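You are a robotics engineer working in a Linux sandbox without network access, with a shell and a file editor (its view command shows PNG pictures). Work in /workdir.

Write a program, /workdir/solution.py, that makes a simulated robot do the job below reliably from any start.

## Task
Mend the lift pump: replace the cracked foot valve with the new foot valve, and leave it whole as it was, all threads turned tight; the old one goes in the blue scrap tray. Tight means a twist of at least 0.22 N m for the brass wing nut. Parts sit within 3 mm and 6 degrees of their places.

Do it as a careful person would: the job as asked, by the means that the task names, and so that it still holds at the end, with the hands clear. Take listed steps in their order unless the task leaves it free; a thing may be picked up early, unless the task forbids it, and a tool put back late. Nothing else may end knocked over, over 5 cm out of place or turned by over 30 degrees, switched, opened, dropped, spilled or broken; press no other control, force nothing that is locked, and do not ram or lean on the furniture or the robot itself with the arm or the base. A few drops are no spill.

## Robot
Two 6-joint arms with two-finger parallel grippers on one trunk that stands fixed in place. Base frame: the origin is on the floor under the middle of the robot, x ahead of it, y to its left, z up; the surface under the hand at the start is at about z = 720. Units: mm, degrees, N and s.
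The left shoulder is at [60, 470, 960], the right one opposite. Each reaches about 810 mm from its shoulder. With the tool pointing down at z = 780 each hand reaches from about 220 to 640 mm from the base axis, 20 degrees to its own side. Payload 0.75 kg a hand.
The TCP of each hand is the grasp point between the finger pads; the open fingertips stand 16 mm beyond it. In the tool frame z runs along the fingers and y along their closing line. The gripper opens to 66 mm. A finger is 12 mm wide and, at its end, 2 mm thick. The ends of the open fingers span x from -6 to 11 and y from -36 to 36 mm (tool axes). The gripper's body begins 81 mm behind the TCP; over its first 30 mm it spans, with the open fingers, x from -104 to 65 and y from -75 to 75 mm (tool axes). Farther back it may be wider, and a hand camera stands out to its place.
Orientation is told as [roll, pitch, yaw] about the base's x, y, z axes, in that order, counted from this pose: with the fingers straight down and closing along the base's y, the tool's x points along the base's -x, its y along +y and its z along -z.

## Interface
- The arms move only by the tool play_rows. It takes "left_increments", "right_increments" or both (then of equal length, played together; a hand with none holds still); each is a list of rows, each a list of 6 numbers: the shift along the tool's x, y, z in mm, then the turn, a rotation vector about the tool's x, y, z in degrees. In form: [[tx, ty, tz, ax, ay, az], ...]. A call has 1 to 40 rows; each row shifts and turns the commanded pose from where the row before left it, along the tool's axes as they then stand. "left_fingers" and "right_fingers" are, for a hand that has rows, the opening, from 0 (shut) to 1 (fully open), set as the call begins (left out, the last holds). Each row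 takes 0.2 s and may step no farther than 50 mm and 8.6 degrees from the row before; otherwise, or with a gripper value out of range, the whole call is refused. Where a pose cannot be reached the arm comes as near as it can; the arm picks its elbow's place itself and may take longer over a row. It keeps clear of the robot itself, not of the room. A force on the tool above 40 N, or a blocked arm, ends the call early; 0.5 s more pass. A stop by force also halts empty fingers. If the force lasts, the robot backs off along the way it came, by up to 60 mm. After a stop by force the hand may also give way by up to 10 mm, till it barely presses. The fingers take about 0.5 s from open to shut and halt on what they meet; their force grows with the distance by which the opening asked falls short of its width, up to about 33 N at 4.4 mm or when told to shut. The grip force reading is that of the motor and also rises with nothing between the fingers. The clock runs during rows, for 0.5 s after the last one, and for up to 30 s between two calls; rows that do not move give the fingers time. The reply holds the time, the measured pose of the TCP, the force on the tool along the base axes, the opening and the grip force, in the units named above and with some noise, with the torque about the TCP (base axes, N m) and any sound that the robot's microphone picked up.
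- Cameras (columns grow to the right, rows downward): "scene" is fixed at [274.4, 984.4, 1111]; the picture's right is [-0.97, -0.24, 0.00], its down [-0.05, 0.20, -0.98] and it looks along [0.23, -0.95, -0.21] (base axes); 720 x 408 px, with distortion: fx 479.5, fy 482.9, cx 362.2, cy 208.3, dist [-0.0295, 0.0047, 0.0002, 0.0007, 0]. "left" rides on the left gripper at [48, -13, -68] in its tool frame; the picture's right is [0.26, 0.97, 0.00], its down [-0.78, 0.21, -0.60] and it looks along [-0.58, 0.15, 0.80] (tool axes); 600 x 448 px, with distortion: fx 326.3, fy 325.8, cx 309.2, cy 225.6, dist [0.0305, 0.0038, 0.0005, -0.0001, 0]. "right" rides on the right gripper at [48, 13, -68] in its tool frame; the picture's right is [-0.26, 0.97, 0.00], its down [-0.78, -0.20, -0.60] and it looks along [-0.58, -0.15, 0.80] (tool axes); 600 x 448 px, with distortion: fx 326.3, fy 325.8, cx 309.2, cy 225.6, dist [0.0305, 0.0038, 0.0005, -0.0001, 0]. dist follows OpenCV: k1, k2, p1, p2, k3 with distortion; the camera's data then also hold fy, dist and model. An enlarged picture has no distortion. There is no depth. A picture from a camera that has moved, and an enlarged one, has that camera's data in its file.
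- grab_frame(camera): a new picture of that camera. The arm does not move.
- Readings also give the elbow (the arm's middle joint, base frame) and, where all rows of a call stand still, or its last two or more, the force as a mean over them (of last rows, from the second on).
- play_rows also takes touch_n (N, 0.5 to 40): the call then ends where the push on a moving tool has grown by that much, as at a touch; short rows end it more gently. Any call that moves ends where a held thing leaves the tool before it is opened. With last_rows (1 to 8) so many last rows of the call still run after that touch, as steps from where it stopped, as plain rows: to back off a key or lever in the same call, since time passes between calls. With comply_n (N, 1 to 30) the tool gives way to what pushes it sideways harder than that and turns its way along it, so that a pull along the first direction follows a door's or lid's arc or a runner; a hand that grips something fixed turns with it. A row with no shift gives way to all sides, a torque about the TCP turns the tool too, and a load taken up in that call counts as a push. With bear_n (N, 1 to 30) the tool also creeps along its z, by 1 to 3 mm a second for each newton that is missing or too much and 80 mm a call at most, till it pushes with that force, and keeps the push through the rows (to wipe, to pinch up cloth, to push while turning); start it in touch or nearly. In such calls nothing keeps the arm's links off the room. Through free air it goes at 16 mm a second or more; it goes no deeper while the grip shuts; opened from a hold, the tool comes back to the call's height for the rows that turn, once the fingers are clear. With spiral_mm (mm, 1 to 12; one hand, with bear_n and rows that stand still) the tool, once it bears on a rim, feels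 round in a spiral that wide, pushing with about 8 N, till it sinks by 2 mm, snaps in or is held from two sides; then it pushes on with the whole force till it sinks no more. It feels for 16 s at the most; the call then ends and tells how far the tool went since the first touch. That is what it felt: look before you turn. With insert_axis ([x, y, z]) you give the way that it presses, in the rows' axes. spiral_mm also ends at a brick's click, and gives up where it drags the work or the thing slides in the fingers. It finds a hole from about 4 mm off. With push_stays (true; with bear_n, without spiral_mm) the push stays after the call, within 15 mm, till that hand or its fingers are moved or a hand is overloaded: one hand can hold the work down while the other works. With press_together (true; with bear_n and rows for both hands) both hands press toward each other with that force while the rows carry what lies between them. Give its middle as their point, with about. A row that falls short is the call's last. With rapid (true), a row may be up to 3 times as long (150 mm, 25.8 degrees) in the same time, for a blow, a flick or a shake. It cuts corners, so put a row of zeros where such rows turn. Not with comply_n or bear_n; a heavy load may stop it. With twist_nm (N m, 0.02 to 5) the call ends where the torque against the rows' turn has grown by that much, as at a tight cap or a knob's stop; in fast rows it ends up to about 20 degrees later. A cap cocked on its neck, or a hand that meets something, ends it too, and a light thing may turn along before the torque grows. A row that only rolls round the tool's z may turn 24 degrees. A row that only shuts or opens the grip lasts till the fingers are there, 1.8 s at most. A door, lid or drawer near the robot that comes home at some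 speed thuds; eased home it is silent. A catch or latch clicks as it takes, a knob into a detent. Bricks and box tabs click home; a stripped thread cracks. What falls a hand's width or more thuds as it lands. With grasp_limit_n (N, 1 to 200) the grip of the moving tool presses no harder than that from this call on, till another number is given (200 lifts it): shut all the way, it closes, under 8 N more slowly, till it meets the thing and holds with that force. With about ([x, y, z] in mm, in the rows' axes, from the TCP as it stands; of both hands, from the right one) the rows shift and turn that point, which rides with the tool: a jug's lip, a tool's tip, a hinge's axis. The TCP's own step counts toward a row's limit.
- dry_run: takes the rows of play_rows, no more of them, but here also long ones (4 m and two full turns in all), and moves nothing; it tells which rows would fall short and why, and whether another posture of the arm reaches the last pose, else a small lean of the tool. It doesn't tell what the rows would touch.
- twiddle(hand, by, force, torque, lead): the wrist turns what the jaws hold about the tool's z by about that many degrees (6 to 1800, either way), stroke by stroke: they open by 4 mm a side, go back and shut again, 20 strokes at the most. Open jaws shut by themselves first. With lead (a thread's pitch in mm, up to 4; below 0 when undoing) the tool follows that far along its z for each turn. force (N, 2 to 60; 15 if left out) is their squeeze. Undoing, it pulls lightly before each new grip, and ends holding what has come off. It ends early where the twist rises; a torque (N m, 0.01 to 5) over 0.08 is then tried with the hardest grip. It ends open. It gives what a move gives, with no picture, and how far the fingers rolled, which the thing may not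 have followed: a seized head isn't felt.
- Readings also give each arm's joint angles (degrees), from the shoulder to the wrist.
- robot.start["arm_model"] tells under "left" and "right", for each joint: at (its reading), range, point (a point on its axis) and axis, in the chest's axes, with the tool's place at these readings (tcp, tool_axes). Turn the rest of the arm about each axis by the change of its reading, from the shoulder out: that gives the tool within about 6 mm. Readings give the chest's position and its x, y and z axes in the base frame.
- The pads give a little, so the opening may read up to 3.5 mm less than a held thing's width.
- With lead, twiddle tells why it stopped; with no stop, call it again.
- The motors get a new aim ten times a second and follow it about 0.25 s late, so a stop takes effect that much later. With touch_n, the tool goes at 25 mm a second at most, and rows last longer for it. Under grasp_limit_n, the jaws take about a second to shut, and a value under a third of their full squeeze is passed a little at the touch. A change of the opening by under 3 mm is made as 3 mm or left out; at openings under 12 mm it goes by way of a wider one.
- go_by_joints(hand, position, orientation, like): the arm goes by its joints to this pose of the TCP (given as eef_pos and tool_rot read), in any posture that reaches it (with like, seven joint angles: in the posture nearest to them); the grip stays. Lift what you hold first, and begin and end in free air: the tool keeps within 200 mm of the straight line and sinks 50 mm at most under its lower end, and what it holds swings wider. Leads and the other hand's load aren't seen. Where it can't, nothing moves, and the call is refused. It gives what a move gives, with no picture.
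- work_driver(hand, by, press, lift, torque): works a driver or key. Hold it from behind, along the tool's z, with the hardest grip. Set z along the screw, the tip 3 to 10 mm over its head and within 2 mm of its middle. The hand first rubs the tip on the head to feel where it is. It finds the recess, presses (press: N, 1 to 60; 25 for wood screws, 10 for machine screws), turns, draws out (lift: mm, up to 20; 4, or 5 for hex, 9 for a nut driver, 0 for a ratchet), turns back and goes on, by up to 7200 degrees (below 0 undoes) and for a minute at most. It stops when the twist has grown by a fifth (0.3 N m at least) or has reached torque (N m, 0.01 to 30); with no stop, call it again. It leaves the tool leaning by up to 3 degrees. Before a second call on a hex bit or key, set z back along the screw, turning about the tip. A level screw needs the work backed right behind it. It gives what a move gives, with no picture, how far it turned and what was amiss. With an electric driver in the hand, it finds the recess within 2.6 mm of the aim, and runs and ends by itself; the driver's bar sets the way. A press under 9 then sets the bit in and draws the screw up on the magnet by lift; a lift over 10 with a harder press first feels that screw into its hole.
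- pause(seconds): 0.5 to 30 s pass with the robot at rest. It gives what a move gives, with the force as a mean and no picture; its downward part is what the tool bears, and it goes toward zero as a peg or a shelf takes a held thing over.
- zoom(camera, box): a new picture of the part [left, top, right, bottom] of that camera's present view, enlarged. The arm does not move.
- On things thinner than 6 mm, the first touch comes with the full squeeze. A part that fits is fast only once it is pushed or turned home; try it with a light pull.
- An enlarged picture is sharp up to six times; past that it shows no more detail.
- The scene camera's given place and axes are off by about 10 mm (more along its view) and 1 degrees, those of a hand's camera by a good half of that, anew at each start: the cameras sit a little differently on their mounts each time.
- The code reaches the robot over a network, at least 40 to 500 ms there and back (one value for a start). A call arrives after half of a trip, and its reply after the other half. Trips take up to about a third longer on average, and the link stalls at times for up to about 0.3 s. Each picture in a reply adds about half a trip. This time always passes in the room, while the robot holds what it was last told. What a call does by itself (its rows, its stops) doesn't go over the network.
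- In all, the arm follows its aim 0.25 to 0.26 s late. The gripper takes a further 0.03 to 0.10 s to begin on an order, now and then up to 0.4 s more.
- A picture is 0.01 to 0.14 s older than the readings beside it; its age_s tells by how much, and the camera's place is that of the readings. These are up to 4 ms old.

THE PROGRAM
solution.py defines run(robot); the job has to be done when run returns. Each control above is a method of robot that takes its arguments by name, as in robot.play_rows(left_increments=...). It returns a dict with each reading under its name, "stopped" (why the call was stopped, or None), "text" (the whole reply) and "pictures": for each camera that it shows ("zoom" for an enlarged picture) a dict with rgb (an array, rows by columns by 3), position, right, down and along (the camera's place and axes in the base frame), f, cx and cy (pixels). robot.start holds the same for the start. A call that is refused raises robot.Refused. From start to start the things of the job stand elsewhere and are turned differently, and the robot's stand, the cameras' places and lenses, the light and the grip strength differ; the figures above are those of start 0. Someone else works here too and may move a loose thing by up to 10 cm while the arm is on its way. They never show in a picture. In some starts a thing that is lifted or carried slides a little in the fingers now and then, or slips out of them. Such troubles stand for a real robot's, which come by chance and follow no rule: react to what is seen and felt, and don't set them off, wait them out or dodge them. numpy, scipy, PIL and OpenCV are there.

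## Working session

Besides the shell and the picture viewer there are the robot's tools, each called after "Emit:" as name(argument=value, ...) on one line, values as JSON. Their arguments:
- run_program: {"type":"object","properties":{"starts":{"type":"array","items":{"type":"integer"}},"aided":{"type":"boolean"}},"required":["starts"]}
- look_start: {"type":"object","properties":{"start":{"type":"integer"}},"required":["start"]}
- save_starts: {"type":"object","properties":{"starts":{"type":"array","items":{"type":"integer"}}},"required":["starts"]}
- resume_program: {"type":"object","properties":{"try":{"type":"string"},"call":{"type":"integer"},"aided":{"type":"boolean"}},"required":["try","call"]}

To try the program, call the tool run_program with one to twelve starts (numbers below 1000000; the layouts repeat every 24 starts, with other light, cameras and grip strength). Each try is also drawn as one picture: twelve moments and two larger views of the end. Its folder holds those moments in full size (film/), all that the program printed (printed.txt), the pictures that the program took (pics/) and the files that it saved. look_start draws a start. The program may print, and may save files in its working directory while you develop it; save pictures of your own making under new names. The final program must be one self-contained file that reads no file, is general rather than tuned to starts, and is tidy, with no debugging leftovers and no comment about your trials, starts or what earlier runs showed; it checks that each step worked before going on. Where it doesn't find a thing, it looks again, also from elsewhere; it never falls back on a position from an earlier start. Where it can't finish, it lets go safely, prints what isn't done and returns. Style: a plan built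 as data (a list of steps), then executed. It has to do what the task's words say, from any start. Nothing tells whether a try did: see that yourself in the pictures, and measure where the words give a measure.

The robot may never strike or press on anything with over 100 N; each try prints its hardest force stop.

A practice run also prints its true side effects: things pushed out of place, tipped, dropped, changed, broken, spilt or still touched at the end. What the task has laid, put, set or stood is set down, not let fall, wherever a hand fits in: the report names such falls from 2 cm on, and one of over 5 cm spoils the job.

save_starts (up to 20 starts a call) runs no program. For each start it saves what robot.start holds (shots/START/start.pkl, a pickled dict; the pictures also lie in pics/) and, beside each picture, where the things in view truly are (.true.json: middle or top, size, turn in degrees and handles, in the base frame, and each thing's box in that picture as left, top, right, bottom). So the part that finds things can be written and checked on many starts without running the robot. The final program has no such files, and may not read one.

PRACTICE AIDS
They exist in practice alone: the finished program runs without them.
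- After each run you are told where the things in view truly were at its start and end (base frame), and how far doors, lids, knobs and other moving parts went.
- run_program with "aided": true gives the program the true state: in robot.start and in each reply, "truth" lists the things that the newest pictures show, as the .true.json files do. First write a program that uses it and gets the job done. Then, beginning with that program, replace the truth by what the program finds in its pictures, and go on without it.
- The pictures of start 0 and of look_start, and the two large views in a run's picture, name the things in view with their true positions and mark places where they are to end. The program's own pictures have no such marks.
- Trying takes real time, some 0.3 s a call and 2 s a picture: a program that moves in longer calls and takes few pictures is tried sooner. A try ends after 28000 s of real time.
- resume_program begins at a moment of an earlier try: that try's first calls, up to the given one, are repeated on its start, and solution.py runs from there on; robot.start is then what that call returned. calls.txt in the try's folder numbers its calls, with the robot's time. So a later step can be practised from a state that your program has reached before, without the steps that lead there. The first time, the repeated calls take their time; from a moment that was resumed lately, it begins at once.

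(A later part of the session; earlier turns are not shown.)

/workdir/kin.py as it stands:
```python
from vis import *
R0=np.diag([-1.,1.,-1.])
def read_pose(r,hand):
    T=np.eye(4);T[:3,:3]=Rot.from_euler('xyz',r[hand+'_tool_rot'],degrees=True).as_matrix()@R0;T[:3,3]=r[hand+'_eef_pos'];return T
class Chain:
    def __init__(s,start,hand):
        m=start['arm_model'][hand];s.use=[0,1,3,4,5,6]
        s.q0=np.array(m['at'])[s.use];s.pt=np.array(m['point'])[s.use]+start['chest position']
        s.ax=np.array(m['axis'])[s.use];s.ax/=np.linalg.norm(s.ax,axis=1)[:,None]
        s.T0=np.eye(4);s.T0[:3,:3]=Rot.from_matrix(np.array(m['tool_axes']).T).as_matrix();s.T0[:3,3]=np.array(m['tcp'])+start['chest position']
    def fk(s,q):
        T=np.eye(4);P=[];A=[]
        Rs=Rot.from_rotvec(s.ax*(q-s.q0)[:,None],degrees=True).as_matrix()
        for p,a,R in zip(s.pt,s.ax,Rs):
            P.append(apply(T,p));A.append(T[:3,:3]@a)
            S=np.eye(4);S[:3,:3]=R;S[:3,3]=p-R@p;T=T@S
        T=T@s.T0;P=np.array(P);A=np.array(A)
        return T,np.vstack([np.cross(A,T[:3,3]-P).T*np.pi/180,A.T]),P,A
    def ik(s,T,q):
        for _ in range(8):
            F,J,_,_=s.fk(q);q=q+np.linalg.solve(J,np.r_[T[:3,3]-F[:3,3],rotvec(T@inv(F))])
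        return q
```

```bash
cd /workdir; head -1 runs/007_start0/printed.txt; cat > t6.py <<'E'
from kin import *
import pickle
np.set_printoptions(suppress=True,linewidth=200,precision=2,floatmode='fixed',sign=' ')
for run in ('007_start0','007_start2'):
    st,LOG=pickle.load(open(f'runs/{run}/log.pkl','rb'))
    ch=Chain(st,'left');L=[];Tq=[];Q=[];G=[]
    for i,l in enumerate(LOG):
        r=l[4];q=np.array(r['left_joint angles'])[ch.use];T=read_pose(r,'left')
        C=np.eye(4);C[:3,3]=l[3][0];C[:3,:3]=l[3][1];qc=ch.ik(C,q);qm=ch.ik(T,q)
        J=ch.fk(qm)[1];tau=J[:3].T@r['left_ft_force']*180/np.pi/1000+J[3:].T@r['left_wrist_torque']
        L.append(qc-qm);Tq.append(tau);Q.append(qm)
        if run[-1]=='0' and 1<=i<57:print(i,'cmd',(qc-Q[1])[:5],'q',(qm-Q[1])[:5],'lag',(qc-qm)[:5],'tau',tau[:5])
    L=np.array(L);Tq=np.array(Tq)
    for sl in (slice(0,57),slice(57,114)):
        print(run,[ (np.polyfit(Tq[sl,j],L[sl,j],1).round(2).tolist(),round(float(np.std(L[sl,j]-np.polyval(np.polyfit(Tq[sl,j],L[sl,j],1),Tq[sl,j]))),2)) for j in range(6)])
        print('  lag range',L[sl].min(0),L[sl].max(0))
E
python t6.py
```

```text
/workdir/runs/007_start0 True
1 cmd [-0.20 -0.29  0.69 -0.09 -0.69] q [ 0.00  0.00  0.00  0.00  0.00] lag [-0.20 -0.29  0.69 -0.09 -0.69] tau [ 0.05 -1.44 -1.71 -0.05 -0.61]
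2 cmd [-0.27  0.14  0.01 -0.09 -0.43] q [ 0.01  0.20 -0.09 -0.01  0.21] lag [-0.28 -0.07  0.10 -0.08 -0.64] tau [ 0.34  1.07  3.32  0.11  2.14]
3 cmd [-0.34  0.56 -0.68 -0.09 -0.17] q [-0.01  0.44 -0.45 -0.01  0.32] lag [-0.32  0.12 -0.23 -0.08 -0.49] tau [ 0.42  0.85  3.49  0.13  2.44]
4 cmd [-0.40  0.99 -1.37 -0.09  0.10] q [-0.23  1.15 -1.70 -0.01  0.86] lag [-0.18 -0.17  0.32 -0.08 -0.76] tau [ 0.19  1.02  3.45  0.12  2.35]
5 cmd [-0.47  1.42 -2.07 -0.09  0.37] q [-0.26  1.43 -2.05 -0.01  0.94] lag [-0.21 -0.01 -0.03 -0.08 -0.57] tau [ 0.19  1.05  3.42  0.07  2.30]
6 cmd [-0.54  1.86 -2.79 -0.09  0.64] q [-0.28  2.04 -2.92 -0.01  1.19] lag [-0.26 -0.19  0.13 -0.08 -0.55] tau [ 0.57  1.72  3.75  0.24  2.27]
7 cmd [-0.61  2.30 -3.51 -0.09  0.93] q [-0.34  2.54 -3.68 -0.01  1.46] lag [-0.26 -0.24  0.17 -0.08 -0.53] tau [ 0.35  1.00  3.45  0.12  2.42]
8 cmd [-0.67  2.74 -4.24 -0.09  1.21] q [-0.38  3.00 -4.48 -0.01  1.79] lag [-0.30 -0.26  0.24 -0.08 -0.58] tau [ 0.27  1.20  3.81  0.11  2.66]
9 cmd [-0.61  2.30 -3.51 -0.09  0.93] q [-0.37  2.96 -4.41 -0.07  1.58] lag [-0.24 -0.66  0.90 -0.02 -0.65] tau [ 0.60 -0.66 -0.84  0.20 -0.30]
10 cmd [-0.54  1.86 -2.79 -0.09  0.64] q [-0.41  2.95 -4.07 -0.01  1.44] lag [-0.13 -1.10  1.29 -0.07 -0.79] tau [-0.13 -1.20 -2.70 -0.08 -1.68]
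11 cmd [-0.47  1.42 -2.07 -0.09  0.37] q [-0.41  2.89 -3.24  0.01  1.08] lag [-0.06 -1.47  1.16 -0.09 -0.71] tau [ 0.45 -0.82 -3.40  0.11 -2.46]
12 cmd [-0.40  0.99 -1.37 -0.09  0.10] q [-0.42  2.68 -2.54 -0.03  0.81] lag [ 0.01 -1.69  1.17 -0.05 -0.72] tau [-0.18 -0.49 -3.58 -0.09 -2.78]
13 cmd [-0.34  0.56 -0.68 -0.09 -0.17] q [-0.38  2.30 -2.01 -0.00  0.76] lag [ 0.05 -1.74  1.33 -0.08 -0.93] tau [ 0.12 -0.56 -3.62  0.01 -2.75]
14 cmd [-0.27  0.14  0.01 -0.09 -0.43] q [-0.43  1.80 -1.24 -0.01  0.49] lag [ 0.16 -1.66  1.25 -0.08 -0.92] tau [-0.25 -0.62 -3.63 -0.17 -2.71]
15 cmd [-0.20 -0.29  0.69 -0.09 -0.69] q [-0.39  1.30 -0.41 -0.03  0.06] lag [ 0.19 -1.59  1.10 -0.05 -0.75] tau [ 0.13 -0.59 -3.95 -0.07 -2.98]
16 cmd [-0.13 -0.70  1.36 -0.09 -0.94] q [-0.41  0.69  0.63 -0.03 -0.38] lag [ 0.28 -1.40  0.73 -0.06 -0.57] tau [-0.19 -0.88 -3.81 -0.15 -2.67]
17 cmd [-0.06 -1.12  2.02 -0.09 -1.19] q [-0.43  0.28  1.15 -0.03 -0.48] lag [ 0.38 -1.39  0.87 -0.06 -0.71] tau [-0.32 -0.78 -3.80 -0.18 -2.70]
18 cmd [ 0.01 -1.53  2.68 -0.09 -1.44] q [-0.42  0.05  1.60 -0.03 -0.70] lag [ 0.43 -1.57  1.07 -0.06 -0.74] tau [-0.49 -0.28 -3.58 -0.29 -2.75]
19 cmd [-0.20 -0.29  0.69 -0.09 -0.69] q [-0.41  0.08  0.49 -0.02  0.06] lag [ 0.21 -0.36  0.20 -0.07 -0.75] tau [ 0.17  1.52  3.32  0.02  1.94]
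20 cmd [-0.43 -0.41  0.89 -0.09 -0.77] q [-0.41  0.07  0.51 -0.05 -0.04] lag [-0.02 -0.48  0.39 -0.04 -0.73] tau [ 0.56  0.47  0.65  0.24  0.38]
21 cmd [-0.66 -0.54  1.09 -0.09 -0.84] q [-0.42  0.03  0.57  0.02 -0.19] lag [-0.23 -0.56  0.52 -0.10 -0.66] tau [-0.32 -0.31 -0.58 -0.15 -0.30]
22 cmd [-0.88 -0.66  1.29 -0.09 -0.92] q [-0.66 -0.00  0.73 -0.04 -0.51] lag [-0.22 -0.66  0.56 -0.04 -0.41] tau [ 0.23 -0.64 -1.82  0.08 -1.17]
23 cmd [-1.11 -0.78  1.48 -0.09 -0.99] q [-0.94  0.09  0.71  0.01 -0.39] lag [-0.18 -0.87  0.77 -0.10 -0.60] tau [ 0.34 -1.32 -3.00  0.12 -1.75]
24 cmd [-1.35 -0.90  1.67 -0.09 -1.06] q [-1.11  0.03  0.84  0.01 -0.45] lag [-0.23 -0.92  0.83 -0.09 -0.61] tau [ 0.44 -0.57 -2.69  0.21 -1.87]
25 cmd [-1.58 -1.02  1.86 -0.09 -1.13] q [-1.33  0.15  0.94 -0.04 -0.45] lag [-0.25 -1.16  0.92 -0.05 -0.68] tau [ 0.06 -0.88 -3.15  0.03 -2.11]
26 cmd [-1.81 -1.13  2.04 -0.09 -1.20] q [-1.49  0.03  1.26 -0.04 -0.66] lag [-0.31 -1.16  0.79 -0.05 -0.55] tau [ 0.47 -0.75 -3.07  0.18 -2.10]
27 cmd [-1.58 -1.02  1.86 -0.09 -1.13] q [-1.49  0.03  1.26 -0.04 -0.66] lag [-0.08 -1.05  0.60 -0.05 -0.48] tau [ 0.20 -0.23 -1.96  0.05 -1.45]
28 cmd [-1.35 -0.90  1.67 -0.09 -1.06] q [-1.51  0.06  1.22 -0.01 -0.54] lag [ 0.17 -0.96  0.46 -0.07 -0.52] tau [-0.30  0.50  0.15 -0.19 -0.19]
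29 cmd [-1.11 -0.78  1.48 -0.09 -0.99] q [-1.48  0.09  1.19  0.02 -0.45] lag [ 0.36 -0.87  0.29 -0.10 -0.54] tau [-0.05  1.22  1.92 -0.09  0.90]
30 cmd [-0.88 -0.66  1.29 -0.09 -0.92] q [-1.18 -0.01  1.29 -0.03 -0.65] lag [ 0.30 -0.65 -0.00 -0.06 -0.27] tau [-0.21  1.07  1.08 -0.08  0.41]
31 cmd [-0.66 -0.54  1.09 -0.09 -0.84] q [-1.01  0.10  1.10 -0.03 -0.56] lag [ 0.36 -0.63 -0.00 -0.06 -0.28] tau [-0.63  1.28  1.91 -0.24  0.96]
32 cmd [-0.43 -0.41  0.89 -0.09 -0.77] q [-0.80  0.01  1.06  0.02 -0.66] lag [ 0.37 -0.42 -0.17 -0.10 -0.11] tau [-0.61  1.16  1.95 -0.26  1.02]
33 cmd [-0.20 -0.29  0.69 -0.09 -0.69] q [-0.49  0.02  1.05  0.02 -0.65] lag [ 0.29 -0.30 -0.36 -0.11 -0.04] tau [ 0.13  1.54  2.81  0.04  1.53]
34 cmd [ 0.03 -0.16  0.48 -0.09 -0.61] q [-0.33 -0.03  1.02 -0.01 -0.67] lag [ 0.36 -0.12 -0.53 -0.08  0.05] tau [-0.16  1.24  2.76 -0.05  1.59]
35 cmd [ 0.26 -0.03  0.27 -0.09 -0.53] q [-0.10  0.04  0.52 -0.04 -0.35] lag [ 0.36 -0.07 -0.25 -0.05 -0.18] tau [-0.47  1.19  3.29 -0.20  2.07]
36 cmd [ 0.48  0.11  0.06 -0.09 -0.45] q [ 0.16 -0.02  0.35  0.00 -0.34] lag [ 0.33  0.12 -0.30 -0.09 -0.11] tau [-0.58  1.01  3.68 -0.26  2.51]
37 cmd [-0.20 -0.29  0.69 -0.09 -0.69] q [ 0.13  0.07  0.21 -0.03 -0.38] lag [-0.33 -0.36  0.48 -0.06 -0.31] tau [ 0.05 -0.55 -0.70  0.11 -0.24]
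38 cmd [-0.20 -0.32  0.36 -0.09 -0.33] q [ 0.10  0.01  0.32 -0.06 -0.20] lag [-0.30 -0.33  0.05 -0.02 -0.13] tau [ 0.51  1.14  2.28  0.28  1.27]
39 cmd [-0.20 -0.36  0.04 -0.09  0.03] q [ 0.09  0.03  0.26 -0.07  0.15] lag [-0.28 -0.39 -0.22 -0.02 -0.12] tau [ 0.28  1.28  2.89  0.17  1.71]
40 cmd [-0.20 -0.39 -0.30 -0.09  0.40] q [ 0.02  0.05 -0.17  0.02  0.53] lag [-0.22 -0.44 -0.12 -0.11 -0.14] tau [-0.18  1.95  3.23  0.00  1.65]
41 cmd [-0.20 -0.42 -0.63 -0.09  0.76] q [ 0.07  0.08 -0.43 -0.07  0.79] lag [-0.27 -0.50 -0.20 -0.01 -0.03] tau [ 0.31  0.89  1.47  0.22  0.72]
42 cmd [-0.20 -0.44 -0.97 -0.09  1.13] q [ 0.05  0.05 -0.59 -0.01  1.17] lag [-0.24 -0.49 -0.38 -0.07 -0.05] tau [ 0.07  2.01  2.66  0.14  1.12]
43 cmd [-0.20 -0.47 -1.32 -0.09  1.50] q [ 0.07  0.09 -1.08 -0.04  1.53] lag [-0.27 -0.56 -0.24 -0.04 -0.03] tau [ 0.35  1.73  2.74  0.22  1.35]
44 cmd [-0.20 -0.49 -1.67 -0.09  1.87] q [ 0.03  0.12 -1.34  0.02  1.94] lag [-0.23 -0.61 -0.33 -0.10 -0.08] tau [ 0.23  2.30  2.95  0.18  1.24]
45 cmd [-0.20 -0.47 -1.32 -0.09  1.50] q [ 0.03  0.08 -1.32 -0.01  1.87] lag [-0.23 -0.55  0.00 -0.07 -0.37] tau [ 0.34  1.75  2.74  0.19  1.42]
46 cmd [-0.20 -0.44 -0.97 -0.09  1.13] q [ 0.07  0.05 -1.28 -0.06  1.36] lag [-0.27 -0.49  0.31 -0.02 -0.23] tau [ 0.21 -0.10 -0.34  0.17 -0.17]
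47 cmd [-0.20 -0.42 -0.63 -0.09  0.76] q [ 0.04  0.05 -1.05 -0.03  0.91] lag [-0.24 -0.46  0.42 -0.06 -0.15] tau [-0.23 -0.99 -2.42  0.01 -1.46]
48 cmd [-0.20 -0.39 -0.30 -0.09  0.40] q [ 0.05  0.05 -0.96 -0.06  0.72] lag [-0.25 -0.44  0.67 -0.03 -0.32] tau [ 0.43 -0.99 -1.85  0.25 -0.96]
49 cmd [-0.20 -0.36  0.04 -0.09  0.03] q [ 0.03  0.01 -0.53  0.01  0.21] lag [-0.23 -0.37  0.57 -0.10 -0.17] tau [-0.12 -0.87 -1.97  0.01 -1.15]
50 cmd [-0.20 -0.32  0.36 -0.09 -0.33] q [ 0.06 -0.03 -0.18 -0.02 -0.20] lag [-0.26 -0.29  0.54 -0.07 -0.13] tau [-0.11 -1.02 -1.94  0.03 -1.07]
51 cmd [-0.20 -0.29  0.69 -0.09 -0.69] q [ 0.07  0.05  0.29 -0.06 -0.54] lag [-0.27 -0.34  0.39 -0.03 -0.15] tau [ 0.27 -1.44 -2.12  0.19 -0.96]
52 cmd [-0.20 -0.25  1.01 -0.09 -1.05] q [ 0.06  0.01  0.46 -0.02 -0.88] lag [-0.26 -0.26  0.55 -0.07 -0.17] tau [-0.02 -1.51 -2.02  0.04 -0.85]
53 cmd [-0.20 -0.20  1.33 -0.09 -1.41] q [ 0.06 -0.01  0.74 -0.02 -1.15] lag [-0.26 -0.19  0.58 -0.07 -0.26] tau [ 0.25 -1.23 -1.85  0.18 -0.85]
54 cmd [-0.20 -0.16  1.64 -0.09 -1.77] q [ 0.07  0.11  0.95 -0.02 -1.48] lag [-0.27 -0.27  0.68 -0.07 -0.29] tau [ 0.12 -1.40 -1.76  0.12 -0.69]
55 cmd [-0.20 -0.29  0.69 -0.09 -0.69] q [ 0.06 -0.01  1.13 -0.04 -0.90] lag [-0.26 -0.27 -0.44 -0.05  0.21] tau [-0.10  1.02  2.26  0.07  1.30]
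56 cmd [-0.20 -0.29  0.69 -0.09 -0.69] q [ 0.06  0.01  1.10 -0.04 -0.89] lag [-0.26 -0.30 -0.41 -0.05  0.20] tau [-0.28  0.99  2.25 -0.01  1.30]
007_start0 [([-0.5, -0.05], 0.19), ([0.17, -0.65], 0.44), ([-0.16, 0.38], 0.24), ([0.05, -0.07], 0.02), ([0.07, -0.41], 0.26), ([-2.56, 0.11], 0.11)]
  lag range [-0.33 -1.74 -0.53 -0.11 -0.93 -0.22] [ 0.43  0.12  1.33 -0.01  0.21  0.54]
007_start0 [([-0.47, 0.03], 0.2), ([-0.22, -0.58], 0.53), ([-0.16, 0.3], 0.2), ([-0.01, 0.64], 0.04), ([0.01, -0.31], 0.15), ([-3.01, -0.29], 0.1)]
  lag range [-0.32 -1.39 -0.58  0.56 -0.72 -0.71] [ 0.47  0.19  0.97  0.71  0.03  0.03]
007_start2 [([-0.7, -0.1], 0.19), ([0.18, -0.84], 0.42), ([-0.16, 0.52], 0.14), ([0.02, -0.11], 0.02), ([0.04, -0.55], 0.1), ([-3.13, 0.17], 0.1)]
  lag range [-0.45 -1.75 -0.19 -0.16 -0.81 -0.22] [ 0.47 -0.10  1.13 -0.06 -0.26  0.69]
007_start2 [([-0.66, -0.02], 0.2), ([-0.3, -0.57], 0.5), ([-0.16, 0.43], 0.14), ([0.05, 0.12], 0.04), ([0.03, -0.53], 0.09), ([-2.88, 0.07], 0.07)]
  lag range [-0.45 -1.53 -0.24  0.08 -0.74 -0.45] [ 0.45  0.19  0.88  0.20 -0.27  0.41]
```

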